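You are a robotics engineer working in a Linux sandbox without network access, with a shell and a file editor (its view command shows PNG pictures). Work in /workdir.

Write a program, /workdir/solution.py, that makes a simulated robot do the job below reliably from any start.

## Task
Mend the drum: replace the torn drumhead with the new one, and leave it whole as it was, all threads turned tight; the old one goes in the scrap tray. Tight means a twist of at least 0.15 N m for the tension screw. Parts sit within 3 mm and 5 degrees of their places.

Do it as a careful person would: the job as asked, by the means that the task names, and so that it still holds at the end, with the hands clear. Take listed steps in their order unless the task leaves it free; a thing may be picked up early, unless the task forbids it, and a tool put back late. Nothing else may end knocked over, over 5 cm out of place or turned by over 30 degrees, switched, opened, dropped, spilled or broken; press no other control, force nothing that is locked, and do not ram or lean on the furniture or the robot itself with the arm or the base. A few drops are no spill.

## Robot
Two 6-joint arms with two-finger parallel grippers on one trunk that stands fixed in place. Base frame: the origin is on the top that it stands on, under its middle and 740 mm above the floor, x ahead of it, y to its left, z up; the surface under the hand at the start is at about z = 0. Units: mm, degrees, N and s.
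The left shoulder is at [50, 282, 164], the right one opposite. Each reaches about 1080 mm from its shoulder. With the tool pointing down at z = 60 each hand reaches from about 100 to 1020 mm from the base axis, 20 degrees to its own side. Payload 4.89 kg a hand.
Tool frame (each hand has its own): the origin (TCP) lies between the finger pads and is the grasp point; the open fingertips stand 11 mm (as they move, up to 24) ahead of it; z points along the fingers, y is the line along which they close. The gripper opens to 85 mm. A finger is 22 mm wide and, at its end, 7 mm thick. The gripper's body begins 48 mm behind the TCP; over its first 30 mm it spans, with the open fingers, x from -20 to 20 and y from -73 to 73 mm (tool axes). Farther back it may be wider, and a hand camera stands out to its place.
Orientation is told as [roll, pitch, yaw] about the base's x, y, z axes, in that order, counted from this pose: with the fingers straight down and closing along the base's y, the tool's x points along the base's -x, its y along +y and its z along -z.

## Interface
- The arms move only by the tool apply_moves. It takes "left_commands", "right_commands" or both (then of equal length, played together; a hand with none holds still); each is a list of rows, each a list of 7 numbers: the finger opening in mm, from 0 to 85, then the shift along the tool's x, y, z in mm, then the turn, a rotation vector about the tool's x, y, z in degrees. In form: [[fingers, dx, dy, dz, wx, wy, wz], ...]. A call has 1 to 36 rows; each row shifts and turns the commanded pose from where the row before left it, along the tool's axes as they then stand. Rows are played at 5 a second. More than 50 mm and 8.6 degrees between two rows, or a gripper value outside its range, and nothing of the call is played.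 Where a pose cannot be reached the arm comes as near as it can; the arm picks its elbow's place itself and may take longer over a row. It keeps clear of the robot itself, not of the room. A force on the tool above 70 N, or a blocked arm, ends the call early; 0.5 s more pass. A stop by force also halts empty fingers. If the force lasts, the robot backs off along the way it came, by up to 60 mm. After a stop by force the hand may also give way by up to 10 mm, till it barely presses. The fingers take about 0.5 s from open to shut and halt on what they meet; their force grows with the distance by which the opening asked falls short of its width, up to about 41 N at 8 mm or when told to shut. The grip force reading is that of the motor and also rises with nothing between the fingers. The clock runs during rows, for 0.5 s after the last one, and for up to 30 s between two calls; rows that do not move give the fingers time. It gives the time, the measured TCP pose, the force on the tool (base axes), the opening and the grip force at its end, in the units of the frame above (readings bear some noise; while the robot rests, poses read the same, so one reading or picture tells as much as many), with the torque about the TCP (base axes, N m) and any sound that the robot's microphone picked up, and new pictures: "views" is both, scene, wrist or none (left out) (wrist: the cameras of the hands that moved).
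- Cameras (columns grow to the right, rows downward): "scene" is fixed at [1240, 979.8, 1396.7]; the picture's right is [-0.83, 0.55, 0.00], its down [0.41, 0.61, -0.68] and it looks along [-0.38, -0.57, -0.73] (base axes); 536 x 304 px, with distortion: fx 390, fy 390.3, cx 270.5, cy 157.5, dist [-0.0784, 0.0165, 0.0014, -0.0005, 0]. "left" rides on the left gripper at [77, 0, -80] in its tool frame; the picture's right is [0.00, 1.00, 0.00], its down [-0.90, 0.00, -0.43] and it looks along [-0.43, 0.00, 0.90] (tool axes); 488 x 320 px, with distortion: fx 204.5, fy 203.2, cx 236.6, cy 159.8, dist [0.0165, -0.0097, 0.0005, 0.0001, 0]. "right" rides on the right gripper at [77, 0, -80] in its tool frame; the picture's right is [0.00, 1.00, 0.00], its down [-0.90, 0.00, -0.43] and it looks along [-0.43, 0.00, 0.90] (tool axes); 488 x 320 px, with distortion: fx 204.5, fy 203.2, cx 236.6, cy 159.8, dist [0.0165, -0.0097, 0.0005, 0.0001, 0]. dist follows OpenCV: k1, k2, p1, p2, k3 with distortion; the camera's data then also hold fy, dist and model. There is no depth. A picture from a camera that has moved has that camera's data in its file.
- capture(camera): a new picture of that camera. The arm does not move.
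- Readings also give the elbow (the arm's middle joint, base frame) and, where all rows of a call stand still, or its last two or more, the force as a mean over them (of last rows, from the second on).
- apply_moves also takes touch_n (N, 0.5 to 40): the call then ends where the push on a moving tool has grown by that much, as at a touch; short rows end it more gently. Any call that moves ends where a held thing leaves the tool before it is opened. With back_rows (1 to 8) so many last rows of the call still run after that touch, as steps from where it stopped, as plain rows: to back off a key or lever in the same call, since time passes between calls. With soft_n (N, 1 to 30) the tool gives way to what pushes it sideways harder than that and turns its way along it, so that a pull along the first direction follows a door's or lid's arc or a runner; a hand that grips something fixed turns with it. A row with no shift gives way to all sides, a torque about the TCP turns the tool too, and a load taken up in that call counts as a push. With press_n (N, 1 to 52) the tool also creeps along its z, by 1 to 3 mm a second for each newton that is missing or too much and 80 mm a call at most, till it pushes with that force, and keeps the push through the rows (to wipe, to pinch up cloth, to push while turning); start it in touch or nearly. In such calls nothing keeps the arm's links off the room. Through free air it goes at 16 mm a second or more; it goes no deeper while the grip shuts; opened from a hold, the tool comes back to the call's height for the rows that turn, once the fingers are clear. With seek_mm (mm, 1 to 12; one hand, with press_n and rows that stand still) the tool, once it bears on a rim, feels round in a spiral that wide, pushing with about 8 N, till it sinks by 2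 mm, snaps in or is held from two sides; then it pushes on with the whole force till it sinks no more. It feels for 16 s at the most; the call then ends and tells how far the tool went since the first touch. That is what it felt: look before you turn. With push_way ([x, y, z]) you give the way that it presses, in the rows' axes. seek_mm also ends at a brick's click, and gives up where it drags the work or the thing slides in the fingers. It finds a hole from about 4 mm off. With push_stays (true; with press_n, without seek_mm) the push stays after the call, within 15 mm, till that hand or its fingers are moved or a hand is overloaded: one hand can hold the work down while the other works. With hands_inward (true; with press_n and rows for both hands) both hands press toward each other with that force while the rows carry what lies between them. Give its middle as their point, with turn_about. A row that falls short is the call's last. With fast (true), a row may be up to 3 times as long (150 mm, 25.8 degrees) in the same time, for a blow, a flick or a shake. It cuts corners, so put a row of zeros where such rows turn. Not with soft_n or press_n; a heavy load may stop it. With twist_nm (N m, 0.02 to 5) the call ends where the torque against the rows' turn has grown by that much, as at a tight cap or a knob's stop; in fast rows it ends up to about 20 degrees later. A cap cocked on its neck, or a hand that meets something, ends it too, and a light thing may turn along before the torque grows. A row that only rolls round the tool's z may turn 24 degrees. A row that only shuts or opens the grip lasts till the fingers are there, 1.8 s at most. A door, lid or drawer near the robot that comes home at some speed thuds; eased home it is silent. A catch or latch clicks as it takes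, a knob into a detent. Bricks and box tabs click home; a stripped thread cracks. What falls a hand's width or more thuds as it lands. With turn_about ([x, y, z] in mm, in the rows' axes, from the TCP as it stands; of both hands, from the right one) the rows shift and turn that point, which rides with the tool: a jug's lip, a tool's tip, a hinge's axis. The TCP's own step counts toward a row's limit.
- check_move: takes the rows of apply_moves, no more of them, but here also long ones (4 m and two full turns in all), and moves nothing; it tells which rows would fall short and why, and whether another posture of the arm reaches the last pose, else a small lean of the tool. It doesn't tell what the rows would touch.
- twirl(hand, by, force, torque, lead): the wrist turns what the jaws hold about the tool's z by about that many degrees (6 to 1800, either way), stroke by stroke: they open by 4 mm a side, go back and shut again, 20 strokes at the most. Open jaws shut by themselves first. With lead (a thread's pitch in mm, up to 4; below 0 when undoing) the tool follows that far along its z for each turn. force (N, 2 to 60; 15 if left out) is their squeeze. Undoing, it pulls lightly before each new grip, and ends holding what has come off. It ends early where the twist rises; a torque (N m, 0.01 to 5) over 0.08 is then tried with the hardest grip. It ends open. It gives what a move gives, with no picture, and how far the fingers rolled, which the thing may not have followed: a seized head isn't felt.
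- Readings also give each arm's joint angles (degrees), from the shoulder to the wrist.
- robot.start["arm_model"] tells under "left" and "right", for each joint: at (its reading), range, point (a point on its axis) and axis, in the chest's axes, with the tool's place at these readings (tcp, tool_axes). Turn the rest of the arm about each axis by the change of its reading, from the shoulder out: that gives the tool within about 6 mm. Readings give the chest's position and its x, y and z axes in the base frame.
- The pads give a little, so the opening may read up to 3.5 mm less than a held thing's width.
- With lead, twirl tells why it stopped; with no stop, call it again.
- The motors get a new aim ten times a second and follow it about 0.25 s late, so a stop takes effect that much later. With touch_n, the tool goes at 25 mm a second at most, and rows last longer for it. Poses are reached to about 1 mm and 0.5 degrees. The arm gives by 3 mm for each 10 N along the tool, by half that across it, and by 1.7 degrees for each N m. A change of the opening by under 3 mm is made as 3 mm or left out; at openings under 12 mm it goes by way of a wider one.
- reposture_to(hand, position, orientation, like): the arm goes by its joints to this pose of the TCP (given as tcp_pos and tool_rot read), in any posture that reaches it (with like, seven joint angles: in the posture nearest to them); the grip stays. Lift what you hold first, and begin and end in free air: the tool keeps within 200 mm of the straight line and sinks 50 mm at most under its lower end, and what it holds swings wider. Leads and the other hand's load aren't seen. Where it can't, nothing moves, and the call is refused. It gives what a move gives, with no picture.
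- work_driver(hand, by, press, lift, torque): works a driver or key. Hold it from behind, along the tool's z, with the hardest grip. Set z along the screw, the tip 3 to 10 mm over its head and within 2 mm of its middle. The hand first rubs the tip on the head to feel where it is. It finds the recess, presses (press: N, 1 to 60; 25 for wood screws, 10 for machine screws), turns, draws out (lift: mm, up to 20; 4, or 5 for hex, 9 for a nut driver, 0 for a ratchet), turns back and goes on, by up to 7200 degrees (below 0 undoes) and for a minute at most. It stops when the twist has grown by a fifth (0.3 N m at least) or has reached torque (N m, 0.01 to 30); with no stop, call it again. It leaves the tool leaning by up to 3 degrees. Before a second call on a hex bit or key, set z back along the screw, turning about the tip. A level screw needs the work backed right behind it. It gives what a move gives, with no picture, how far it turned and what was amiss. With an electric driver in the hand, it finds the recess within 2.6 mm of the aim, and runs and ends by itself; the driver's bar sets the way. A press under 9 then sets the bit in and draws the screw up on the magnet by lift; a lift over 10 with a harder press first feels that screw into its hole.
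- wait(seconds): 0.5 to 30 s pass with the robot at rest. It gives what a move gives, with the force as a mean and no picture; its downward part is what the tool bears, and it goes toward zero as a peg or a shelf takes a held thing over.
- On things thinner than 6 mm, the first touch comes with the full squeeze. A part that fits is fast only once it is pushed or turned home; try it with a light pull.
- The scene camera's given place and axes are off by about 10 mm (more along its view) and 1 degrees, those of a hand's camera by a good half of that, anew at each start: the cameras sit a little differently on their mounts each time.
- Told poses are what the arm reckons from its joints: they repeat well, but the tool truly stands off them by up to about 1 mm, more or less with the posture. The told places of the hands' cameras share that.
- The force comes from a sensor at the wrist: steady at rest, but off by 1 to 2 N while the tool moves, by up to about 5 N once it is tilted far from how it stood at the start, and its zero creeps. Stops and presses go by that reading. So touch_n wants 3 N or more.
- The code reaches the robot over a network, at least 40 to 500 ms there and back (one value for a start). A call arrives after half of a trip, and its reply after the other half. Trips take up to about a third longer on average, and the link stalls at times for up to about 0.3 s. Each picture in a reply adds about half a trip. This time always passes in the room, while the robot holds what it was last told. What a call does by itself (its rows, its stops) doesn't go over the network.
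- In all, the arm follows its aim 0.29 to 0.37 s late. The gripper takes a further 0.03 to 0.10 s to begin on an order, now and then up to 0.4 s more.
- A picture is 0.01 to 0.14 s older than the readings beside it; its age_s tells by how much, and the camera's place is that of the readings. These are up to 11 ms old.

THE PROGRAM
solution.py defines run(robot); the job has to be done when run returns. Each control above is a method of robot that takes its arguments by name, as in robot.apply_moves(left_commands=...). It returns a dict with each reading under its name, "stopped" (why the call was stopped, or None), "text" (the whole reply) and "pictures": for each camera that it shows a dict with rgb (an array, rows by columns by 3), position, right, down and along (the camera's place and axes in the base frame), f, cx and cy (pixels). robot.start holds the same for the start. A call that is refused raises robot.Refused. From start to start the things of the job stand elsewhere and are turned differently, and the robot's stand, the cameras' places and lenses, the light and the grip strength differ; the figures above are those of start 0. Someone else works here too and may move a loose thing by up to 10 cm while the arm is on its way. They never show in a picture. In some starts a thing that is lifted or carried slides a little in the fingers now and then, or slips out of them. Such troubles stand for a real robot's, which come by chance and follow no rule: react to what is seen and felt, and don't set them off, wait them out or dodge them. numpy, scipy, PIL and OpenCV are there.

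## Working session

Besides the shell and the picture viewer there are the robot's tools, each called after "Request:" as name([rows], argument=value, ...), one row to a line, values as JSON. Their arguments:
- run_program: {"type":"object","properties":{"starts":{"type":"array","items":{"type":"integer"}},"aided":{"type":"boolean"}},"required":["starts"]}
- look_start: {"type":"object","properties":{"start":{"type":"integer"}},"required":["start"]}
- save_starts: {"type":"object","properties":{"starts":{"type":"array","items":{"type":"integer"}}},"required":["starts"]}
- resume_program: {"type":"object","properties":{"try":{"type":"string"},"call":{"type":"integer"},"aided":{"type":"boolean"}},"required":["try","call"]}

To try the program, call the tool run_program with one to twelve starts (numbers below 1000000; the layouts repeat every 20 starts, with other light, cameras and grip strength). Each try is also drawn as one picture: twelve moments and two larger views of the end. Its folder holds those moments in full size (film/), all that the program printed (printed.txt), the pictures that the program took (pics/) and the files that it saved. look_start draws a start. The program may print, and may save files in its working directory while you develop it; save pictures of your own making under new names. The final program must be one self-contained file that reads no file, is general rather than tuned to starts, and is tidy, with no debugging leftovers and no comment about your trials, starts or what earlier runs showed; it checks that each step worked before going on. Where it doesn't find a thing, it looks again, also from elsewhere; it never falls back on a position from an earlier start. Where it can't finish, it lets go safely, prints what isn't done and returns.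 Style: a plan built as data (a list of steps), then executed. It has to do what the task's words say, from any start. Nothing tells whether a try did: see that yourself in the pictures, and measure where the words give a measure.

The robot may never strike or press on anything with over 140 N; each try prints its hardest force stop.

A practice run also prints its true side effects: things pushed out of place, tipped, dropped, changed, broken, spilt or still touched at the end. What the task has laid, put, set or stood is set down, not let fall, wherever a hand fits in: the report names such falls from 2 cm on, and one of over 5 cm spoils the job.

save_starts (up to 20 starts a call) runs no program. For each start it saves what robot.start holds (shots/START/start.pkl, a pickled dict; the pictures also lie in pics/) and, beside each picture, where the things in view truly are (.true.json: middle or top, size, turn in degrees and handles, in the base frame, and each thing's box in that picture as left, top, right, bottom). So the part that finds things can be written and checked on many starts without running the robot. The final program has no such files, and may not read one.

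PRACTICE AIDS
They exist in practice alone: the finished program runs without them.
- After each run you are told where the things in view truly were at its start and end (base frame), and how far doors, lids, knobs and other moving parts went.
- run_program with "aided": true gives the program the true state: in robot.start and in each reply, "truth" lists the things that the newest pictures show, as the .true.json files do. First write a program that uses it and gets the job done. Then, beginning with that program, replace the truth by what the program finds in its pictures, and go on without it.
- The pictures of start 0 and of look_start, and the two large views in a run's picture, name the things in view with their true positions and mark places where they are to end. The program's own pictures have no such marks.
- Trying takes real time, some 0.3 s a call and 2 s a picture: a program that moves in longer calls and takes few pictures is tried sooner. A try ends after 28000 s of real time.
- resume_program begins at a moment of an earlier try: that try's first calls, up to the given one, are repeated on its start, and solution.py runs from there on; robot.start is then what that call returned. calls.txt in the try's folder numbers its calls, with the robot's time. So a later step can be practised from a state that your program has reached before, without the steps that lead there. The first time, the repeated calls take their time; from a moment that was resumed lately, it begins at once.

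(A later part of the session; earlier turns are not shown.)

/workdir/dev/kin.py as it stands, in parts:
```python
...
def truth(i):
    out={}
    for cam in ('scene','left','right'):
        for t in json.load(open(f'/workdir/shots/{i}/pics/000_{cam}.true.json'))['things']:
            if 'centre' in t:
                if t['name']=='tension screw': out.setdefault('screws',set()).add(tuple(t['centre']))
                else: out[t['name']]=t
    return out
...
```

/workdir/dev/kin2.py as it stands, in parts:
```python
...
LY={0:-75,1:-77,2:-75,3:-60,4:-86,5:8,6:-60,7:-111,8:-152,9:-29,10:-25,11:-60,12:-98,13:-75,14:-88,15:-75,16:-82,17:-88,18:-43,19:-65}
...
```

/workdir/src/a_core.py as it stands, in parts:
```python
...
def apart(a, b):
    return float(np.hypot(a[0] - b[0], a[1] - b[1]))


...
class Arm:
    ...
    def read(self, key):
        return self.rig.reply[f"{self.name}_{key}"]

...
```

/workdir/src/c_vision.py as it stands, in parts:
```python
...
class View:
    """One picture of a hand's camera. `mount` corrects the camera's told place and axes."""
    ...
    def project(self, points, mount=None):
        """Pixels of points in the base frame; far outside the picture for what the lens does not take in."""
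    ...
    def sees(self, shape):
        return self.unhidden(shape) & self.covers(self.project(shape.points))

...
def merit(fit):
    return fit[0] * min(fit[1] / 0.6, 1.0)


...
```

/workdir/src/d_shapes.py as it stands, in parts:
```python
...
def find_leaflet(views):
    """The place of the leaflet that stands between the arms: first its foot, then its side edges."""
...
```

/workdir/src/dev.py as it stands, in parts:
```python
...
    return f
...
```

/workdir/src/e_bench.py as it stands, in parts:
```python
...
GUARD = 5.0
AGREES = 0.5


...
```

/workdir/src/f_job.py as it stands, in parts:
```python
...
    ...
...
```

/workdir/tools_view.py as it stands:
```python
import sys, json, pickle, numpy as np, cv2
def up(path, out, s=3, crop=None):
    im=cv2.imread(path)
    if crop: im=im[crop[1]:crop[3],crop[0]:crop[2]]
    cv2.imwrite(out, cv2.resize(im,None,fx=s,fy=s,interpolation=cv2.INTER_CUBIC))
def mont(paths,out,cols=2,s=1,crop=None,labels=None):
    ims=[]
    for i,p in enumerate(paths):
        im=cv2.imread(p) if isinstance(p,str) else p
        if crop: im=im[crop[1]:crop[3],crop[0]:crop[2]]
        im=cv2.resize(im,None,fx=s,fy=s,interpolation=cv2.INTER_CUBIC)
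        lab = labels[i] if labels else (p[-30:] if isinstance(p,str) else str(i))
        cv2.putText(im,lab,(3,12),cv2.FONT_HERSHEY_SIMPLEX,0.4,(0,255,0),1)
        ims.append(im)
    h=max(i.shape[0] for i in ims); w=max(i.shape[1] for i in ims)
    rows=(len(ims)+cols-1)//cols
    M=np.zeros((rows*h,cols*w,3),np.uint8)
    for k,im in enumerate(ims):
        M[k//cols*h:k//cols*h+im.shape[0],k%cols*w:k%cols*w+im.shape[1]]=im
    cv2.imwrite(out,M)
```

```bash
        for _ in range(7):
            known = self.places[name]
            height = max(TRAVEL_HEIGHT, top + 2.4 * span - CAMERA_UP) + 120 * (misses % 2)
            view = self.look(arm, at(known, top), height, yaw + 70 * (misses // 2))
            fit = search(view, shape, known, 10)
            if merit(fit) < AGREES + 0.1:
                fit = max(fit, search(view, shape, known, 150), key=merit)
            if merit(fit) < AGREES:
                misses += 1
                continue
            self.places[name], misses = fit[2], 0
            if apart(fit[2], known) < 20 and view.picture["position"][2] < height + CAMERA_UP + 20:
                return view
        raise Trouble(f"the {name} was not found")
EOF
cat > src/f_job.py <<'EOF'


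# ---------------------------------------------------------------- the job

SCREW_GRIP, SCREW_OPENING, SCREW_HANG = 141.5, 38.0, 9.0
HOOP_GRIP, HOOP_OPENING = 35.5, 25.0
STROKE, PITCH = 320.0, 1.0
TIGHT = 0.27
FEEL_ROUND = [np.zeros(3)] + [r * heading(360 * i / n) for r, n in ((2.2, 6), (4.5, 10)) for i in range(n)]


class Job(Bench):
    """The steps of the job and how far it has come."""

    def __init__(self, robot):
        super().__init__(robot)
        self.screws = {k: "drum" for k in range(4)}
        self.hole_of = {}
        self.hoop, self.old_head, self.new_head = "drum", "drum", "stand"
        self.holder = None
        self.drum_stood = None

    # ------------------------------------------------------------ seeing the things as they are now

    def shape(self, name):
        if name == "drum":
            if self.hoop == "drum":
                shape = HOOP_RINGS.put([0, 0, 0], HOOP_ON_DRUM)
                for k, lug in enumerate(LUGS):
                    shape += SCREW.put(lug, SCREW_TOP) if self.screws[k] == "drum" else EAR.put(lug, HOOP_ON_DRUM)
            elif "drum" in (self.old_head, self.new_head):
                shape = HEAD.put([0, 0, 0], RIM_ON_DRUM) + LUG_TOPS
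            else:
                shape = SHELL + LUG_TOPS
            return (shape + DOT.put([0, 0, 0], RIM_ON_DRUM) if self.new_head == "drum" else shape).repeating(90)
        if name == "stand":
            taken = [self.hole_of[k] for k, where in self.screws.items() if where == "stand"]
            parts = [SCREW.put(hole, PARKED_TOP) if j in taken else TUBE.put(hole, TUBE_TOP) for j, hole in enumerate(HOLES)]
            return sum(parts, PLATE)
        return {"new head": (HEAD + DOT).put([0, 0, 0], RIM_ON_STAND), "tray": TRAY, "hoop": HOOP}[name]

    def measure(self, arm, name, yaw=None):
        self.stow(self.other(arm))
        return self.find(arm, name, self.shape(name), yaw)

    def survey(self):
        """Find everything from above, and learn how the hands' cameras sit on their mounts."""
        names = ("drum", "new head", "stand", "tray")
        views = {arm: [] for arm in self.arms}
        fits = {name: (0.0, 0.0, None) for name in names}
        for count, (x, y) in enumerate(((430, 220), (560, 220), (480, 340), (640, 160))):
            self.together({arm: pose([x, -arm.side * y, 420], 0) for arm in self.arms}, grips=dict.fromkeys(self.arms, 85))
            for arm in self.arms:
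                view = self.view(arm)
                views[arm].append(view)
                for name in names:
                    fit = search(view, self.shape(name), np.array([x, -arm.side * y, 0.0]), 260)
                    fits[name] = max(fits[name], fit, key=merit)
            if count and all(merit(fit) > AGREES for fit in fits.values()):
                break
        else:
            raise Trouble("not found: " + ", ".join(name for name in names if merit(fits[name]) <= AGREES))
        self.places.update({name: fit[2] for name, fit in fits.items()})
        self.places["leaflet"] = np.mean([find_leaflet(views[arm][:1]) for arm in self.arms], axis=0)
        for arm in (self.right, self.left):
            self.tune_camera(arm, views[arm])
        self.places["leaflet"] = find_leaflet([views[arm][0] for arm in self.arms])
        for name in names:
            fit = max((search(view, self.shape(name), self.places[name], 25) for arm in self.arms for view in views[arm]), key=merit)
            self.places[name] = fit[2]

    def tune_camera(self, arm, views):
        self.stow(self.other(arm))
        top = at(self.places["drum"], SCREW_TOP)
        for turn, height in ((-135, 290), (-45, 230), (45, 290), (135, 230)):
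            views.append(self.look(arm, top, height, arm.mid_yaw(top) + turn))
        marks, starts = [], {}
        for name, parts in MARKS.items():
            for v, view in enumerate(views):
                fit = search(view, self.shape(name), self.places[name], 30)
                if merit(fit) > AGREES - 0.1:
                    starts.update({(v, len(marks) + m): spot(fit[2], part[2]) for m, part in enumerate(parts)})
            marks += [part[:2] for part in parts]
        if calibrate(views, marks, starts) > 0.3:
            self.mounts[arm][:] = 0
            raise Trouble(f"the pictures of the {arm.name} camera do not agree")

    # ------------------------------------------------------------ moving the drum

    def upright_room(self, arm, point, z):
        return self.room(arm, pose(at(point, z), arm.mid_yaw(point)))

    def room_at_screws(self, drum):
        return min(max(self.upright_room(arm, spot(drum, lug), SCREW_GRIP) for arm in self.arms) for lug in LUGS)

    def draw_drum_near(self):
        """Where a screw is out of easy reach, slide the drum to the nearest free place from which it is not."""
        drum = self.places["drum"]
        if self.room_at_screws(drum) > 12:
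            return
        needed = {name: min(gap - 1, 135) for name, gap in gaps_on_table(drum, self.places).items() if name != "drum"}
        for distance, angle in itertools.product(np.arange(20, 200, 10), np.arange(0, 360, 15)):
            goal = drum + distance * heading(angle)
            gaps = gaps_on_table(goal, self.places)
            if all(gaps[name] > gap for name, gap in needed.items()) and self.room_at_screws(goal) > 22:
                self.drum_stood = drum if self.drum_stood is None else self.drum_stood
                return self.slide_drum(goal)
        raise Trouble("there is no place from which all screws can be reached")

    def slide_drum_back(self):
        if self.drum_stood is not None:
            self.slide_drum(self.drum_stood)

    def slide_drum(self, goal):
        arm, hold = self.choose_hoop_hold((self.places["drum"], HOOP_ON_DRUM), (goal, HOOP_ON_DRUM))
        self.measure(arm, "drum")
        self.grip_hoop(arm, self.places["drum"], HOOP_ON_DRUM, hold)
        end = self.hoop_pose(arm, goal, HOOP_ON_DRUM, hold)
        arm.go(np.r_[end[:5], arm.aim[5] + wrap(end[5] - arm.aim[5])], step=8)
        arm.fingers(HOOP_OPENING)
        self.places["drum"] = goal
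        self.measure(arm, "drum")
        if apart(self.places["drum"], goal) > 8:
            raise Trouble("the drum did not follow the hand")

    # ------------------------------------------------------------ the screws

    def choose_hand_and_hole(self, k):
        """The hand and the stand's hole for a screw, such that the screws still in the drum are served too."""
        waiting = [k] + [n for n, where in self.screws.items() if where == "drum" and n != k]
        free = [j for j in range(4) if j not in [self.hole_of[n] for n, where in self.screws.items() if where == "stand"]]
        at_lug = {(arm, n): self.upright_room(arm, spot(self.places["drum"], LUGS[n]), SCREW_GRIP) for arm in self.arms for n in waiting}
        at_hole = {(arm, j): self.upright_room(arm, spot(self.places["stand"], HOLES[j]), PARKED_TOP) for arm in self.arms for j in free}

        def room(arm, n, j):
            return min(at_lug[arm, n], at_hole[arm, j], 30.0 if arm is self.left else 29.0)

        order = max(itertools.permutations(free, len(waiting)),
                    key=lambda holes: sorted(max(room(arm, n, j) for arm in self.arms) for n, j in zip(waiting, holes)))
        return max(self.arms, key=lambda arm: room(arm, k, order[0])), order[0]

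    def hole_pose(self, arm, point, z):
        """The hand over a hole of the stand: fingers closing along the row, the camera away from the drum."""
        across = self.places["stand"][2] + 90
        towards_drum = bearing(self.places["drum"] - self.places["stand"])
        choices = [arm.fit(pose(at(point, z), towards_drum + wrap(across - towards_drum, 180) + turn)) for turn in (0, 180)]
        return max(choices, key=lambda p: min(self.room(arm, p), 5.0))

    def grip_screw(self, arm):
        arm.fingers(0)
        if not 21.5 < arm.opening < 27:
            raise Trouble("the screw is not between the fingers")

    def check_screw_held(self, arm, k):
        if not 21.5 < arm.opening < 27:
            self.screws[k] = "lost"
            raise Trouble("the screw has left the fingers")

    def over_screw(self, arm, k, way):
        """Bring the open fingers round a screw on the drum, ready to undo it (way 1) or do it up (way -1)."""
        self.measure(arm, "drum")
        point = spot(self.places["drum"], LUGS[k])
        start = pose(at(point, SCREW_GRIP), arm.mid_yaw(point) - way * STROKE / 2)
        self.approach(arm, start, SCREW_OPENING)
        return start

    def turn(self, arm, by, step=23.5, **options):
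        """Turn the gripped screw, following its thread. False if it was stopped."""
        end = arm.aim + [0, 0, by / 360 * PITCH, 0, 0, by]
        return self.play({arm: between(arm.aim, end, 45.0, step)}, **options)

    def regrip(self, arm, start):
        """Let go of the screw and roll back for another stroke. Gives the upward force on the free hand."""
        arm.fingers(SCREW_OPENING)
        arm.trust_readings()
        arm.go(np.r_[start[:5], arm.aim[5]]) if np.abs(start - arm.aim)[:3].max() > 1.2 else None
        arm.roll(start[5])
        unloaded = arm.force[2]
        self.grip_screw(arm)
        return unloaded

    def holds_fast(self, arm, unloaded):
        """Pull lightly at the gripped screw. If the thread holds it, go back down."""
        arm.shift([0, 0, 2.5])
        if unloaded - arm.rest()[2] < 2.5:
            return False
        arm.shift([0, 0, -2.5])
        return True

    def feel_in(self, arm, above, floor):
        """Lower the held screw into a hole, trying round about where it lands on the rim."""
        unloaded = arm.rest()[2]
        for offset in FEEL_ROUND:
            arm.go(np.r_[above[:2] + offset[:2], arm.aim[2:]])
            arm.go(raised(arm.aim, floor - 4), touch_n=4)
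            if arm.pose[2] < floor + 2.5 or self.holds_fast(arm, unloaded):
                return unloaded
            arm.shift([0, 0, 2.5])
        raise Trouble("the screw does not find its hole")

    def take_out_screw(self, k):
        if self.screws[k] == "drum":
            self.holder, self.hole_of[k] = self.choose_hand_and_hole(k)
            self.unscrew(self.holder, k)
        self.park_screw(self.holder, k)

    def unscrew(self, arm, k):
        start = self.over_screw(arm, k, 1)
        unloaded = arm.force[2]
        self.grip_screw(arm)
        for stroke in range(16):
            self.turn(arm, STROKE)
            if stroke >= 6 and not self.holds_fast(arm, unloaded):
                self.screws[k] = "hand"
                if not arm.go(arm.aim + [0, 0, 45, 0, 0, 0], touch_n=GUARD):
                    raise Trouble("the screw catches in the hoop")
                return self.check_screw_held(arm, k)
            unloaded = self.regrip(arm, start)
        raise Trouble("the screw does not come out")

    def park_screw(self, arm, k):
        j = self.hole_of[k]
        self.measure(arm, "stand", self.hole_pose(arm, spot(self.places["stand"], HOLES[j]), PARKED_TOP)[5])
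        self.check_screw_held(arm, k)
        floor = PARKED_TOP + SCREW_HANG
        above = self.hole_pose(arm, spot(self.places["stand"], HOLES[j]), floor + 50)
        self.approach(arm, above)
        self.feel_in(arm, above, floor)
        self.check_screw_held(arm, k)
        arm.fingers(SCREW_OPENING)
        self.screws[k] = "stand"

    def put_in_screw(self, k):
        if self.screws[k] == "stand":
            lug, hole = spot(self.places["drum"], LUGS[k]), spot(self.places["stand"], HOLES[self.hole_of[k]])
            self.holder = max(self.arms, key=lambda arm: min(self.upright_room(arm, lug, SCREW_GRIP), self.upright_room(arm, hole, PARKED_TOP), 30.0))
            self.fetch_screw(self.holder, k)
        self.start_screw(self.holder, k)

    def fetch_screw(self, arm, k):
        hole = HOLES[self.hole_of[k]]
        view = self.measure(arm, "stand", self.hole_pose(arm, spot(self.places["stand"], hole), PARKED_TOP)[5])
        top = refine([view], SCREW, spot(self.places["stand"], hole), PARKED_TOP)[0]
        if match([view], SCREW, top, PARKED_TOP)[0] < 0.4 or apart(top, spot(self.places["stand"], hole)) > 4:
            top = spot(self.places["stand"], hole)
        self.approach(arm, self.hole_pose(arm, top, PARKED_TOP + SCREW_HANG), SCREW_OPENING)
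        self.grip_screw(arm)
        self.screws[k] = "hand"
        arm.shift([0, 0, 45], step=10)

    def start_screw(self, arm, k):
        """Bring the held screw into its lug and run it most of the way down."""
        self.measure(arm, "drum")
        self.check_screw_held(arm, k)
        point = spot(self.places["drum"], LUGS[k])
        floor = LOOSE_TOP + SCREW_HANG
        above = pose(at(point, floor + 42), arm.mid_yaw(point) + STROKE / 2)
        self.approach(arm, above)
        unloaded = self.feel_in(arm, above, floor)
        self.check_screw_held(arm, k)
        start = raised(arm.aim, SCREW_GRIP)
        self.turn(arm, -STROKE, twist_nm=0.1)
        if not self.holds_fast(arm, unloaded):
            raise Trouble("the thread has not taken")
        self.screws[k] = "drum"
        for _ in range(5):
            self.regrip(arm, start)
            if not self.turn(arm, -STROKE, twist_nm=0.1):
                break
        arm.fingers(SCREW_OPENING)

    def tighten_screw(self, k):
        point = spot(self.places["drum"], LUGS[k])
        arm = max(self.arms, key=lambda arm: min(self.upright_room(arm, point, SCREW_GRIP), 30.0))
        start = self.over_screw(arm, k, -1)
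        self.grip_screw(arm)
        for _ in range(8):
            if not self.turn(arm, -STROKE, 12.0, twist_nm=0.08):
                break
            self.regrip(arm, start)
        arm.fingers(SCREW_OPENING)
        arm.roll(start[5])
        arm.rest()
        unloaded = arm.twist
        self.grip_screw(arm)
        for _ in range(40):
            self.turn(arm, -2.5 if arm.twist - unloaded > 0.06 else -4.0)
            if arm.twist - unloaded > TIGHT:
                return arm.fingers(SCREW_OPENING)
        raise Trouble("the screw does not get tight")

    # ------------------------------------------------------------ the hoop

    def hoop_pose(self, arm, place, z, hold):
        """The pose in which the fingers straddle the hoop's wall midway between two ears."""
        out = place[2] + hold[0]
        return arm.fit(pose(at(place, z + HOOP_GRIP) + HOOP_WALL * heading(out), out + hold[1]))

    def hoop_room(self, arm, hold, *stations):
        return min(self.room(arm, self.hoop_pose(arm, place, z + lift, hold)) for place, z in stations for lift in (0, 100))

    def choose_hoop_hold(self, *stations, arms=None):
        holds = itertools.product(arms or self.arms, itertools.product((45, 135, 225, 315), (90, -90)))
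        return max(holds, key=lambda choice: min(self.hoop_room(*choice, *stations), 30.0 if choice[0] is self.left else 20.0))

    def grip_hoop(self, arm, place, z, hold):
        self.approach(arm, self.hoop_pose(arm, place, z, hold), HOOP_OPENING)
        arm.fingers(0)
        if not 1.5 < arm.opening < 8:
            raise Trouble("the hoop is not between the fingers")

    def lift_hoop(self, arm, place, z, hold):
        self.grip_hoop(arm, place, z, hold)
        rim = HOOP.put(place, z).points[:64:6]
        arm.load = (rim - arm.aim[:3]) @ axes(arm.aim)
        self.holder, self.hold, self.hoop = arm, hold, "hand"
        arm.shift([0, 0, 30], step=5)

    def check_hoop_held(self, arm):
        if not 1.5 < arm.opening < 8:
            self.hoop, arm.load = "lost", arm.load[:0]
            raise Trouble("the hoop has left the fingers")

    def lower_hoop(self, arm, z):
        """Lower the held hoop until it rests. Gives how much higher than z that is."""
        self.check_hoop_held(arm)
        arm.go(raised(arm.aim, z + HOOP_GRIP - 6), touch_n=4)
        return arm.pose[2] - z - HOOP_GRIP

    def release_hoop(self, arm, where):
        arm.fingers(HOOP_OPENING)
        self.hoop, arm.load = where, arm.load[:0]

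    def free_patch(self):
        """A bare patch of the table for the hoop, checked by eye, with a hand and a hold that reach it."""
        drum = self.places["drum"]
        points = [np.array([x, y, 0.0]) for x in np.arange(200, 640, 15) for y in np.arange(-600, 600, 15)]
        scored = [(min(*gaps_on_table(p, self.places).values(), 145) - 0.01 * apart(p, self.left.base), *p) for p in points]
        tried = []
        for score, *point in sorted(scored, reverse=True):
            if score < 105 or len(tried) > 6:
                break
            if any(apart(point, other) < 50 for other in tried):
                continue
            tried.append(point)
            options = [(place, *self.choose_hoop_hold((drum, HOOP_ON_DRUM), (place, 0.0)))
                       for place in (at(point, drum[2] + turn) for turn in (0, -45, 45, -90, 90))]
            place, arm, hold = max(options, key=lambda o: min(self.hoop_room(*o[1:], (drum, HOOP_ON_DRUM), (o[0], 0.0)), 20.0))
            if self.hoop_room(arm, hold, (drum, HOOP_ON_DRUM), (place, 0.0)) > 8:
                self.stow(self.other(arm))
                if is_bare(self.look(arm, at(point, 0), 260), point, 108):
                    return place, arm, hold
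        raise Trouble("there is no free place for the hoop")

    def lay_hoop_aside(self):
        if self.hoop == "drum":
            self.places["hoop"], arm, hold = self.free_patch()
            self.measure(arm, "drum")
            self.lift_hoop(arm, self.places["drum"], HOOP_ON_DRUM, hold)
        arm = self.holder
        if self.hoop == "hand":
            self.approach(arm, self.hoop_pose(arm, self.places["hoop"], 15.0, self.hold))
            if self.lower_hoop(arm, 0.0) > 5:
                raise Trouble("the hoop does not rest on the table")
            self.release_hoop(arm, "table")
        self.measure(arm, "hoop")

    def put_hoop_back(self):
        if self.hoop == "table":
            arm, hold = self.choose_hoop_hold((self.places["hoop"], 0.0), (self.places["drum"], HOOP_ON_DRUM))
            self.measure(arm, "drum")
            self.measure(arm, "hoop")
            self.lift_hoop(arm, self.places["hoop"], 0.0, hold)
        arm, drum = self.holder, self.places["drum"]
        above = self.hoop_pose(arm, drum, HOOP_ON_DRUM + 22, self.hold)
        self.approach(arm, above)
        self.view(arm)
        for offset in FEEL_ROUND[:7]:
            arm.go(above + np.r_[offset, 0, 0, 0])
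            if self.lower_hoop(arm, HOOP_ON_DRUM) < 3:
                break
            arm.go(raised(arm.aim, above[2]))
        else:
            raise Trouble("the hoop does not go down over the head")
        self.release_hoop(arm, "drum")
        self.measure(arm, "drum")
        if apart(self.places["drum"], drum) > 3 or abs(self.places["drum"][2] - drum[2]) > 2:
            raise Trouble("the hoop's ears are not over the lugs")

    # ------------------------------------------------------------ the drumheads

    def forces(self):
        self.play({arm: [arm.aim] * 3 for arm in self.arms})
        return np.array([arm.force for arm in self.arms])

    def squeeze(self, unloaded, line):
        left, right = (self.forces() - unloaded) @ heading(line)
        return (left - right) / 2

    def carry(self, start, end, turn=0.0, step=25.0, **options):
        """Move both hands as one, so that the point between them goes from start to end."""
        count = int(np.ceil(max((np.linalg.norm(end - start) + np.radians(abs(turn)) * 110) / step, abs(turn) / 5, 1)))
        paths = {arm: [] for arm in self.arms}
        for share, arm in itertools.product(np.linspace(0, 1, count + 1)[1:], self.arms):
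            rot = turned([0, 0, share * turn])
            point = start + share * (end - start) + rot @ (arm.aim[:3] - start)
            paths[arm].append(pose_from(point, rot @ axes(arm.aim), arm.aim[5] + share * turn))
        return self.play(paths, **options)

    def spread(self, line, by):
        self.together({arm: arm.aim + np.r_[-arm.side * by * heading(line), 0, 0, 0] for arm in self.arms}, step=2.0)

    def lift_head(self, point, line, slants):
        """Take a drumhead's rim between the two hands and lift it."""
        poses = {arm: arm.fit(clasp_pose(arm, point, point[2], line, slants[arm], 8.0)) for arm in self.arms}
        self.stow(self.left)
        for arm in (self.right, self.left):
            self.travel(arm, poses[arm], CLASP_OPENING)
        if not self.together(poses, touch_n=GUARD):
            raise Trouble("a hand met something beside the drumhead")
        for arm in self.arms:
            arm.settle(poses[arm])
        unloaded = self.forces()
        self.spread(line, -9.5)
        for _ in range(8):
            if self.squeeze(unloaded, line) > 7:
                break
            self.spread(line, -1.0)
        else:
            raise Trouble("the drumhead is not between the hands")
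        self.carry(point, at(point, CARRY_HEIGHT), step=8)
        if self.squeeze(unloaded, line) < 3:
            raise Trouble("the drumhead has left the hands")

    def release_head(self, line):
        self.spread(line, 8.0)
        self.together({arm: raised(arm.aim, TRAVEL_HEIGHT) for arm in self.arms}, step=20)
        for arm in self.arms:
            arm.trust_readings(1.0)

    def scrap_old_head(self):
        if self.old_head == "drum":
            self.measure(self.left, "tray")
            self.measure(self.right, "drum")
            source, target = at(self.places["drum"], RIM_ON_DRUM), at(self.places["tray"], RIM_IN_TRAY + 2)
            slants = list(itertools.product((0, 10, -10), (0, 10, -10), (0, -180)))
            first, last, slants = plan_clasp(self.arms, self.places, source, target, [slants] * 2, self.places["tray"][2] + 45)
            self.lift_head(source, first, slants)
            self.old_head = "hands"
            self.carry(at(source, CARRY_HEIGHT), at(target, CARRY_HEIGHT), last - first)
            self.carry(at(target, CARRY_HEIGHT), target, touch_n=GUARD)
            self.release_head(last)
            self.old_head = "tray"
        self.stow(self.right)
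        self.places["old head"] = at(self.places["tray"], 0)
        self.find(self.left, "old head", HEAD.put([0, 0, 0], RIM_IN_TRAY))
        if apart(self.places["old head"], self.places["tray"]) > 20:
            raise Trouble("the old head does not lie in the tray")

    def seat_new_head(self):
        if self.new_head == "stand":
            self.measure(self.right, "drum")
            self.measure(self.right, "new head")
            source, target = at(self.places["new head"], RIM_ON_STAND), at(self.places["drum"], RIM_ON_DRUM)
            slants = list(itertools.product((0, 10, -10, 20, -20), (0, 10, -10), (-180,)))
            first, last, slants = plan_clasp(self.arms, self.places, source, target, [slants] * 2)
            self.lift_head(source, first, slants)
            self.new_head = "hands"
            above = at(target, RIM_ON_DRUM + 24)
            self.carry(at(source, CARRY_HEIGHT), at(target, CARRY_HEIGHT), last - first)
            self.carry(at(target, CARRY_HEIGHT), above)
            for _ in range(3):
                view = self.view(self.right)
                fit = search(view, DOT, at(target, 0), 10, above[2])
                if fit[0] < AGREES or apart(fit[2], target) < 0.7:
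                    break
                self.carry(at(fit[2], above[2]), above)
            self.forces()
            self.carry(above, at(target, RIM_ON_DRUM + 10), step=3)
            self.forces()
            self.carry(at(target, RIM_ON_DRUM + 10), at(target, RIM_ON_DRUM - 1), step=3)
            self.forces()
            self.release_head(last)
            self.new_head = "drum"
        shell = self.places["drum"]
        self.stow(self.left)
        self.measure(self.right, "drum")
        if apart(self.places["drum"], shell) > 3:
            raise Trouble("the new head is not centred on the shell")

    # ------------------------------------------------------------ ending

    def clear_hands(self):
        for arm in self.arms:
            self.stow(arm)

    def recover(self):
        """After a setback, bring the hands up; those that carry nothing open first."""
        for arm in self.arms:
            carries = arm is self.holder and "hand" in (self.hoop, *self.screws.values())
            if arm.grip < 20 and not carries:
                arm.fingers(SCREW_OPENING if arm.opening > 15 else HOOP_OPENING)
            arm.trust_readings(1.0)
            arm.go(raised(arm.aim, max(arm.aim[2], TRAVEL_HEIGHT)), step=20)


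def is_bare(view, point, radius):
    """Whether a round patch of the table shows no edge."""
    offsets = np.arange(-radius, radius + 1, 3.0)
    flat, covered = view.from_above(point[0] + offsets, point[1] + offsets, 0)
    inside = covered & (np.hypot(*np.meshgrid(offsets, offsets)) < radius)
    grey = np.log(flat.mean(2) + 8)
    detail = np.abs(ndimage.gaussian_filter(grey, 1) - ndimage.gaussian_filter(grey, 3))
    return inside.mean() > 0.6 and (detail[inside] > 0.06).mean() < 0.004


CROSSWISE = (0, 2, 1, 3)
PLAN = [
    ("find the things", Job.survey),
    ("bring the drum within reach", Job.draw_drum_near),
    *((f"take out screw {k + 1}", Job.take_out_screw, k) for k in CROSSWISE),
    ("lay the hoop aside", Job.lay_hoop_aside),
    ("put the torn head in the scrap tray", Job.scrap_old_head),
    ("seat the new head", Job.seat_new_head),
    ("put the hoop back", Job.put_hoop_back),
    *((f"put in screw {k + 1}", Job.put_in_screw, k) for k in CROSSWISE),
    *((f"tighten screw {k + 1}", Job.tighten_screw, k) for k in CROSSWISE),
    ("slide the drum back", Job.slide_drum_back),
    ("clear the hands", Job.clear_hands),
]
ATTEMPTS = 3


def attempt(job, name, action, *arguments):
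    """Do one step, trying again after a setback. False if it could not be done."""
    for _ in range(ATTEMPTS):
        try:
            action(job, *arguments)
            return True
        except (Trouble, job.robot.Refused) as trouble:
            print(f"{name}: {trouble}")
            job.recover()
    return False


def run(robot):
    job = Job(robot)
    for index, step in enumerate(PLAN):
        if not attempt(job, *step):
            print("Not done:", "; ".join(name for name, *_ in PLAN[index:]))
            return
    print("The drum is mended.")
EOF
cat > src/dev.py <<'EOF'

# ---- development hooks
import pickle, time, traceback
TRUTH={}
class Spy:
    def __init__(s,robot):
        s.r=robot; s.start=robot.start; s.Refused=robot.Refused; s.n=0; s.last=robot.start; s.note(robot.start); s.log=open('log.txt','w'); s.k=0
    def note(s,r):
        new={}
        for t in r.get('truth') or []:
            if 'centre' in t: new.setdefault(t['name'],[]).append(t)
        TRUTH.update(new)
    def say(s,*a): print(*a,file=s.log,flush=True)
    def apply_moves(s,**k):
        L=s.last=s.r.apply_moves(**k); s.n+=1
        ex=[l.replace('the force on the tool changed by as much as was asked','TOUCH').split('; the commanded')[0][:200] for l in L['text'].split('\n') if not l.startswith(('left_','right_','chest','time')) and 'joints allow' not in l and 'so far' not in l]
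        for h in('left','right'):
            if h+'_commands' in k:
                s.say(f"#{s.n} t={L['time_s']} {h[0]}",L[h+'_tcp_pos'],L[h+'_tool_rot'],'F',L.get(h+'_mean force',L[h+'_contact_force']),'T',L[h+'_torque'],'o',L[h+'_opening'],L[h+'_grasp_force'],{a:b for a,b in k.items() if 'commands' not in a} or '',*[('!! ' if 'TOUCH' not in e and 'torque grew' not in e else '')+e for e in ex])
        return L
    def capture(s,camera):
        r=s.r.capture(camera=camera); s.n+=1; s.note(r); s.pic=r
        return r
def r1(a): return np.round(np.asarray(a,float),1).tolist()
_view=Bench.view
def view(self,arm):
    v=_view(self,arm); S=self.robot; name=f'v{S.n:04d}{arm.name[0]}'
    state={k:getattr(self,k,None) for k in('screws','hole_of','hoop','old_head','new_head','places','hold')}
    pickle.dump(dict(pic=v.picture,truth=S.pic.get('truth'),mount=v.mount.copy(),state=state,aim=arm.aim,pose=arm.pose,step=getattr(S,'step','')),open(name+'.pkl','wb'))
    S.say(f'#{S.n} view',name,[(t['name'].split()[-1][-4:] if 'head' not in t['name'] else t['name'][:3],t['centre'],t['yaw'],t['tilt']) for t in S.pic.get('truth') or [] if 'centre' in t and 'leaf' not in t['name'] and t['name']!='drumhead stand'])
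    return v
Bench.view=view
_search=search
def search(view,shape,near,reach,lift=0.0):
    f=_search(view,shape,near,reach,lift)
    if reach in(10,150): SPY.say('   fit',reach,round(f[0],2),round(f[1],2),r1(f[2]),'was',r1(near))
    return f
_cal=calibrate
def calibrate(views,marks,starts):
    r=_cal(views,marks,starts); SPY.say('   calibrated',round(r,2),r1(views[0].mount),len(starts)); return r
_pc=plan_clasp
def plan_clasp(*a,**k):
    r=_pc(*a,**k); SPY.say('   clasp',r[0],r[1],list(r[2].values())); return r
_attempt=attempt
def attempt(job,name,action,*a):
    S=job.robot; S.step=name; S.say('== STEP',name,'call',S.n,{k:r1(v) for k,v in job.places.items()} if 'reach' in name else '')
    pickle.dump(dict(n=S.n,state={k:(getattr(v,'name',v) if k=='holder' else v) for k,v in job.__dict__.items() if k not in('robot','reply','left','right','arms','mounts')},mounts=[job.mounts[x] for x in job.arms]),open('state_'+name.replace(' ','_')+'.pkl','wb'))
    def act(job,*a):
        try: action(job,*a)
        except Exception as e: S.say('!! TROUBLE',repr(e)); raise
    return _attempt(job,name,act,*a)
_run=run
def run(robot):
    global SPY
    SPY=Spy(robot); t0=time.process_time()
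    try: _run(SPY)
    except Exception: traceback.print_exc(); SPY.say('!! CRASH',traceback.format_exc())
    print('time',SPY.last['time_s'],'calls',SPY.n,'cpu',round(time.process_time()-t0))
EOF
cat > mk.sh <<'EOF'
#!/bin/sh
cd /workdir; cat src/[a-z]_*.py > final.py; cat final.py "$@" > solution.py; python -c "import solution"
EOF
chmod +x mk.sh; ./mk.sh src/dev.py
cat > dev/v7.py <<'EOF'
import sys; sys.path.insert(0,'/workdir')
from vis import *
exec(open('/workdir/final.py').read())
from kin2 import LY
from v4 import tp
from concurrent.futures import ProcessPoolExecutor
class Rb: start=pickle.load(open('/workdir/shots/0/start.pkl','rb'))
M=pickle.load(open('mounts2.pkl','rb'))
def one(s):
    j=Job(Rb); t0=time.time(); V=[load(f'010_start{s}/s{h}') for h in 'lr']; out=str(s)
    for n in("drum","new head","stand","tray"):
        F=[search(v,j.shape(n),np.array([440,y,0.]),260) for v,y in zip(V,(200,-230))]
        out+=f' | {n} '+' '.join(f'{merit(f):.2f}/{apart(f[2],tp(s,n)):.0f}' for f in F)
    t1=time.time()-t0
    L=[find_leaflet([v])-[200,LY[s],0] for v in V]; L.append(find_leaflet([load(f'010_start{s}/s{h}',M[s,h]) for h in 'lr'])-[200,LY[s],0])
    return out+f' {t1:.1f}s leaf '+str(np.round(L).astype(int).tolist())+f' {time.time()-t0-t1:.1f}s'
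with ProcessPoolExecutor(2) as ex:
    for t in ex.map(one,STARTS): print(t)
EOF
cd dev; OMP_NUM_THREADS=1 python v7.py
```

```text
Traceback (most recent call last):
  File "/workdir/dev/v7.py", line 5, in <module>
    from v4 import tp
  File "/workdir/dev/v4.py", line 4, in <module>
    SH={'drum':(DRUM,0,'small drum',45),'new head':(NEW_HEAD,RIM_ON_STAND,'new drumhead',0),'stand':(STAND,0,'screw stand',-90),'tray':(TRAY,0,'scrap tray',0)}
                ^^^^
NameError: name 'DRUM' is not defined
```

```bash
cd /workdir/dev && cat > vis.py <<'EOF'
import pickle,time,glob,sys,re
sys.path.insert(0,'/workdir')
from tools_view import mont
exec(''.join(open(f).read() for f in sorted(glob.glob('/workdir/src/[a-z]_*.py'))))
from kin import truth
from kin2 import LY
from concurrent.futures import ProcessPoolExecutor
np.set_printoptions(precision=2,suppress=True,linewidth=170)
def load(f,mount=None):
    d=pickle.load(open(f if f.endswith('.pkl') else '/workdir/runs/'+f+'.pkl','rb')); v=View(d['pic'],d.get('mount',np.zeros(6)) if mount is None else mount); v.truth=d.get('truth'); v.d=d; return v
def tru(v,name):
    t=[t for t in v.truth if t['name']==name and 'centre' in t][0]; return np.array([*t['centre'][:2],t['yaw']],float)
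TN={'drum':('small drum',45),'new head':('new drumhead',0),'stand':('screw stand',-90),'tray':('scrap tray',0)}
def tp(s,n):
    t=truth(s%20)[TN[n][0]]; return np.array([*t['centre'][:2],t['yaw']+TN[n][1]],float)
def draw(v,shapes,s=3):
    im=cv2.resize(v.picture['rgb'][...,::-1],None,fx=s,fy=s,interpolation=cv2.INTER_CUBIC)
    for sh in shapes:
        for u,ok in zip(v.project(sh.points),v.sees(sh)):
            if ok and abs(u).max()<2000: cv2.circle(im,tuple(np.round((u+.5)*s-.5).astype(int)),1,(0,255,0),-1)
    return im
STARTS=[1,3,5,6,8,9,10,11,13,17,18,19]
class Rb: start=pickle.load(open('/workdir/shots/0/start.pkl','rb'))
EOF
cat > v7.py <<'EOF'
from vis import *
M=pickle.load(open('mounts2.pkl','rb'))
def one(s):
    j=Job(Rb); t0=time.time(); V=[load(f'010_start{s}/s{h}') for h in 'lr']; out=str(s)
    for n in("drum","new head","stand","tray"):
        F=[search(v,j.shape(n),np.array([440,y,0.]),260) for v,y in zip(V,(200,-230))]
        out+=f' | {n} '+' '.join(f'{merit(f):.2f}/{apart(f[2],tp(s,n)):.0f}' for f in F)
    t1=time.time()-t0
    L=[find_leaflet([v])-[200,LY[s],0] for v in V]; L.append(find_leaflet([load(f'010_start{s}/s{h}',M[s,h]) for h in 'lr'])-[200,LY[s],0])
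    return out+f' {t1:.1f}s leaf '+str(np.round(L).astype(int).tolist())+f' {time.time()-t0-t1:.1f}s'
with ProcessPoolExecutor(2) as ex:
    for t in ex.map(one,STARTS): print(t)
EOF
OMP_NUM_THREADS=1 python v7.py
```

```text
1 | drum 0.36/511 0.51/6 | new head 0.22/579 0.88/3 | stand 0.77/9 0.36/101 | tray 0.84/8 0.33/572 1.9s leaf [[-4, -1, 0], [4, -6, 2], [4, 0, 2]] 1.2s
3 | drum 0.69/11 0.69/7 | new head 0.43/290 0.90/7 | stand 0.87/8 0.24/272 | tray 0.86/6 0.43/281 1.9s leaf [[2, 2, 0], [11, -5, 0], [5, -2, 0]] 1.1s
5 | drum 0.66/10 0.59/9 | new head 0.36/228 0.86/6 | stand 0.83/10 0.30/235 | tray 0.89/11 0.44/337 1.9s leaf [[-11, 0, 2], [-1, 5, 2], [2, 3, 0]] 1.2s
6 | drum 0.34/327 0.74/5 | new head 0.23/603 0.91/4 | stand 0.75/5 0.23/364 | tray 0.86/6 0.44/332 1.9s leaf [[4, -6, -2], [-3, -1, -2], [4, 1, -2]] 1.2s
8 | drum 0.32/389 0.61/4 | new head 0.25/595 0.90/4 | stand 0.65/45 0.64/4 | tray 0.92/6 0.47/365 1.8s leaf [[-1, -6, 0], [2, -3, 0], [8, -1, 0]] 1.1s
9 | drum 0.60/2 0.65/7 | new head 0.36/272 0.88/5 | stand 0.83/2 0.25/230 | tray 0.89/4 0.39/373 1.8s leaf [[2, -2, 0], [-7, 1, 0], [-2, 0, -2]] 1.1s
10 | drum 0.60/7 0.63/7 | new head 0.32/313 0.91/8 | stand 0.93/7 0.25/438 | tray 0.89/10 0.47/379 1.8s leaf [[11, -5, 0], [1, -3, -2], [2, 0, 0]] 1.1s
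11 | drum 0.69/6 0.73/5 | new head 0.23/301 0.89/4 | stand 0.79/7 0.21/329 | tray 0.89/6 0.49/345 1.8s leaf [[-5, 4, -2], [3, -3, -2], [2, -4, 0]] 1.1s
13 | drum 0.33/426 0.67/12 | new head 0.19/647 0.87/7 | stand 0.78/4 0.22/290 | tray 0.89/2 0.49/431 1.8s leaf [[2, 1, 0], [-1, -3, 0], [2, -1, 0]] 1.1s
17 | drum 0.44/7 0.68/2 | new head 0.22/662 0.89/3 | stand 0.66/7 0.23/247 | tray 0.90/3 0.42/380 1.8s leaf [[5, -6, 0], [14, -4, 0], [11, 1, 0]] 1.1s
18 | drum 0.26/500 0.54/12 | new head 0.23/577 0.90/14 | stand 0.50/7 0.34/106 | tray 0.76/15 0.43/521 1.8s leaf [[-13, -3, 0], [-14, 4, -2], [-2, -1, -2]] 1.1s
19 | drum 0.33/386 0.56/6 | new head 0.21/590 0.82/6 | stand 0.76/6 0.22/254 | tray 0.89/4 0.39/374 1.8s leaf [[-2, -1, -2], [-4, 4, 0], [2, -1, 0]] 1.1s
```

```bash
cd /workdir && python - <<'EOF'
s=open('src/e_bench.py').read()
s=s.replace('''            fit = search(view, shape, known, 10)
            if merit(fit) < AGREES + 0.1:
                fit = max(fit, search(view, shape, known, 150), key=merit)
            if merit(fit) < AGREES:
''','''            fit = search(view, shape, known, 150)
            if merit(fit) < AGREES[name]:
''').replace("AGREES = 0.5\n",'AGREES = {"drum": 0.48, "new head": 0.65, "stand": 0.5, "tray": 0.62, "hoop": 0.48, "old head": 0.5}\n')
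open('src/e_bench.py','w').write(s)
s=open('src/f_job.py').read()
s=s.replace("all(merit(fit) > AGREES for fit in fits.values())","all(merit(fits[name]) > AGREES[name] for name in names)").replace("merit(fits[name]) <= AGREES)","merit(fits[name]) <= AGREES[name])").replace("AGREES - 0.1","AGREES[name] - 0.1").replace("fit[0] < AGREES or","fit[0] < 0.6 or")
s=s.replace("search(view, self.shape(name), self.places[name], 30)","search(view, self.shape(name), self.places[name], 60)").replace("self.places[name], 25) for arm","self.places[name], 60) for arm")
open('src/f_job.py','w').write(s)
EOF
./mk.sh src/dev.py
```

```text
(no output)
```

Request:
run_program(starts=[0,1,8,23], aided=true)

```text
start 0: the program ran to its end; ended at 985 s after 466 calls; force stops 0; side effects: tom thumb screw0 is still touched; picture: runs/018_start0/film.png
truly, at the start (base frame, mm): small drum middle [576.0, -76.0, 50.0], turned 91.0 degrees; new drumhead middle [446.0, -312.0, 40.0], turned 84.0 degrees; drum hoop middle [576.0, -76.0, 102.0], turned 91.0 degrees; tension screw middle [506.0, -9.0, 94.0], turned 91.0 degrees; tension screw middle [509.0, -145.0, 94.0], turned 91.0 degrees; tension screw middle [645.0, -142.0, 94.0], turned 91.0 degrees; tension screw middle [642.0, -6.0, 94.0], turned 91.0 degrees; torn drumhead middle [576.0, -76.0, 92.0], turned 91.0 degrees; scrap tray top [468.0, 286.0, 5.0], turned 83.0 degrees; scrap tray middle [468.0, 286.0, 14.0], turned 83.0 degrees; screw stand middle [466.0, 64.0, 23.0], turned 81.0 degrees; drumhead stand middle [446.0, -312.0, 24.0], turned 84.0 degrees
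truly, at the end (base frame, mm): small drum middle [572.0, -69.0, 50.0], turned 85.0 degrees; new drumhead middle [571.0, -70.0, 92.0], turned 101.0 degrees; drum hoop middle [570.0, -72.0, 102.0], turned 87.0 degrees; tension screw middle [506.0, 0.0, 193.0], turned -116.0 degrees; tension screw middle [537.0, 55.0, 41.0], turned -54.0 degrees; tension screw middle [634.0, -142.0, 94.0], turned 41.0 degrees; tension screw middle [489.0, 63.0, 41.0], turned -62.0 degrees; torn drumhead middle [466.0, 288.0, 14.0], turned 100.0 degrees; scrap tray top [468.0, 286.0, 5.0], turned 83.0 degrees; screw stand middle [466.0, 66.0, 23.0], turned 81.0 degrees; drum leaflet middle [200.0, -75.0, 133.0], turned 90.0 degrees; scrap tray middle [468.0, 286.0, 14.0], turned 83.0 degrees; drumhead stand middle [446.0, -312.0, 24.0], turned 84.0 degrees
put in screw 3: the thread has not taken
put in screw 3: the thread has not taken
put in screw 3: the thread has not taken
Not done: put in screw 3; put in screw 2; put in screw 4; tighten screw 1; tighten screw 3; tighten screw 2; tighten screw 4; slide the drum back; clear the hands
time 984.9 calls 466 cpu 43

start 1: the program ran to its end; ended at 1068 s after 602 calls; force stops 0; side effects: tom thumb screw2 is still touched; picture: runs/018_start1/film.png
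truly, at the start (base frame, mm): small drum middle [614.0, -225.0, 50.0], turned 99.0 degrees; new drumhead middle [410.0, -320.0, 40.0], turned 90.0 degrees; drum hoop middle [614.0, -225.0, 102.0], turned 99.0 degrees; tension screw middle [537.0, -168.0, 94.0], turned 99.0 degrees; tension screw middle [558.0, -302.0, 94.0], turned 99.0 degrees; tension screw middle [692.0, -281.0, 94.0], turned 99.0 degrees; tension screw middle [671.0, -147.0, 94.0], turned 99.0 degrees; torn drumhead middle [614.0, -225.0, 92.0], turned 99.0 degrees; scrap tray top [464.0, 273.0, 5.0], turned 107.0 degrees; screw stand middle [548.0, 63.0, 23.0], turned 112.0 degrees; scrap tray middle [464.0, 273.0, 14.0], turned 107.0 degrees; drumhead stand middle [410.0, -320.0, 24.0], turned 90.0 degrees
truly, at the end (base frame, mm): small drum middle [570.0, -147.0, 50.0], turned 105.0 degrees; new drumhead middle [571.0, -148.0, 92.0], turned 89.0 degrees; drum hoop middle [571.0, -150.0, 102.0], turned 103.0 degrees; tension screw middle [522.0, 53.0, 41.0], turned -10.0 degrees; tension screw middle [611.0, 89.0, 41.0], turned 2.0 degrees; tension screw middle [655.0, -199.0, 204.0], turned -137.0 degrees; tension screw middle [567.0, 71.0, 41.0], turned -24.0 degrees; torn drumhead middle [464.0, 276.0, 14.0], turned 102.0 degrees; scrap tray top [464.0, 273.0, 5.0], turned 107.0 degrees; drumhead stand middle [410.0, -320.0, 24.0], turned 90.0 degrees; screw stand middle [545.0, 62.0, 23.0], turned 112.0 degrees; scrap tray middle [464.0, 273.0, 14.0], turned 107.0 degrees
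take out screw 2: the screw does not find its hole
put in screw 1: the thread has not taken
put in screw 1: the thread has not taken
put in screw 1: the thread has not taken
Not done: put in screw 1; put in screw 3; put in screw 2; put in screw 4; tighten screw 1; tighten screw 3; tighten screw 2; tighten screw 4; slide the drum back; clear the hands
time 1068.3 calls 602 cpu 42

start 8: the program ran to its end; ended at 144 s after 69 calls; force stops 0; side effects: none; picture: runs/018_start8/film.png
truly, at the start (base frame, mm): small drum middle [585.0, -147.0, 50.0], turned 133.0 degrees; new drumhead middle [409.0, -390.0, 40.0], turned 88.0 degrees; drum hoop middle [585.0, -147.0, 102.0], turned 133.0 degrees; tension screw middle [489.0, -144.0, 94.0], turned 133.0 degrees; tension screw middle [581.0, -243.0, 94.0], turned 133.0 degrees; tension screw middle [681.0, -151.0, 94.0], turned 133.0 degrees; tension screw middle [588.0, -52.0, 94.0], turned 133.0 degrees; torn drumhead middle [585.0, -147.0, 92.0], turned 133.0 degrees; scrap tray top [457.0, 214.0, 5.0], turned 107.0 degrees; drumhead stand middle [409.0, -390.0, 24.0], turned 88.0 degrees; drum leaflet middle [205.0, -152.0, 133.0], turned 90.0 degrees; screw stand middle [560.0, 13.0, 23.0], turned 91.0 degrees; scrap tray middle [457.0, 214.0, 14.0], turned 107.0 degrees
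truly, at the end (base frame, mm): small drum middle [585.0, -147.0, 50.0], turned 133.0 degrees; new drumhead middle [409.0, -390.0, 40.0], turned 88.0 degrees; drum hoop middle [585.0, -147.0, 102.0], turned 133.0 degrees; tension screw middle [489.0, -144.0, 94.0], turned 133.0 degrees; tension screw middle [581.0, -243.0, 94.0], turned 133.0 degrees; tension screw middle [681.0, -151.0, 94.0], turned 133.0 degrees; tension screw middle [588.0, -52.0, 94.0], turned 133.0 degrees; torn drumhead middle [585.0, -147.0, 92.0], turned 133.0 degrees; scrap tray top [457.0, 214.0, 5.0], turned 107.0 degrees; screw stand middle [560.0, 13.0, 23.0], turned 91.0 degrees; drum leaflet middle [205.0, -152.0, 133.0], turned 90.0 degrees; drumhead stand middle [409.0, -390.0, 24.0], turned 88.0 degrees
take out screw 1: the left hand met something on its way down
take out screw 1: the drum was not found
take out screw 1: the drum was not found
Not done: take out screw 1; take out screw 3; take out screw 2; take out screw 4; lay the hoop aside; put the torn head in the scrap tray; seat the new head; put the hoop back; put in screw 1; put in screw 3; put in screw 2; put in screw 4; tighten screw 1; tighten screw 3; tighten screw 2; tighten screw 4; slide the drum back; clear the hands
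time 143.8 calls 69 cpu 28

start 23: the program ran to its end; ended at 524 s after 231 calls; force stops 0; side effects: none; picture: runs/018_start23/film.png
truly, at the start (base frame, mm): small drum middle [468.0, -37.0, 50.0], turned 86.0 degrees; new drumhead middle [429.0, -341.0, 40.0], turned 72.0 degrees; drum hoop middle [468.0, -37.0, 102.0], turned 86.0 degrees; tension screw middle [405.0, 36.0, 94.0], turned 86.0 degrees; tension screw middle [395.0, -99.0, 94.0], turned 86.0 degrees; tension screw middle [531.0, -109.0, 94.0], turned 86.0 degrees; tension screw middle [541.0, 26.0, 94.0], turned 86.0 degrees; torn drumhead middle [468.0, -37.0, 92.0], turned 86.0 degrees; scrap tray top [448.0, 269.0, 5.0], turned 87.0 degrees; drumhead stand middle [429.0, -341.0, 24.0], turned 72.0 degrees; screw stand middle [532.0, 112.0, 23.0], turned 86.0 degrees; scrap tray middle [448.0, 269.0, 14.0], turned 87.0 degrees; drum leaflet middle [203.0, -60.0, 133.0], turned 90.0 degrees
truly, at the end (base frame, mm): small drum middle [467.0, -37.0, 50.0], turned 86.0 degrees; new drumhead middle [429.0, -341.0, 40.0], turned 72.0 degrees; drum hoop middle [467.0, -37.0, 102.0], turned 86.0 degrees; tension screw middle [553.0, 112.0, 41.0], turned -128.0 degrees; tension screw middle [505.0, 115.0, 41.0], turned -116.0 degrees; tension screw middle [601.0, 109.0, 41.0], turned -50.0 degrees; tension screw middle [457.0, 118.0, 41.0], turned -119.0 degrees; torn drumhead middle [467.0, -37.0, 92.0], turned 86.0 degrees; scrap tray top [448.0, 269.0, 5.0], turned 87.0 degrees; scrap tray middle [448.0, 269.0, 14.0], turned 87.0 degrees; drum leaflet middle [203.0, -60.0, 133.0], turned 90.0 degrees; drumhead stand middle [429.0, -341.0, 24.0], turned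 72.0 degrees; screw stand middle [529.0, 113.0, 23.0], turned 86.0 degrees
lay the hoop aside: there is no free place for the hoop
lay the hoop aside: there is no free place for the hoop
lay the hoop aside: there is no free place for the hoop
Not done: lay the hoop aside; put the torn head in the scrap tray; seat the new head; put the hoop back; put in screw 1; put in screw 3; put in screw 2; put in screw 4; tighten screw 1; tighten screw 3; tighten screw 2; tighten screw 4; slide the drum back; clear the hands
time 523.9 calls 231 cpu 29
```

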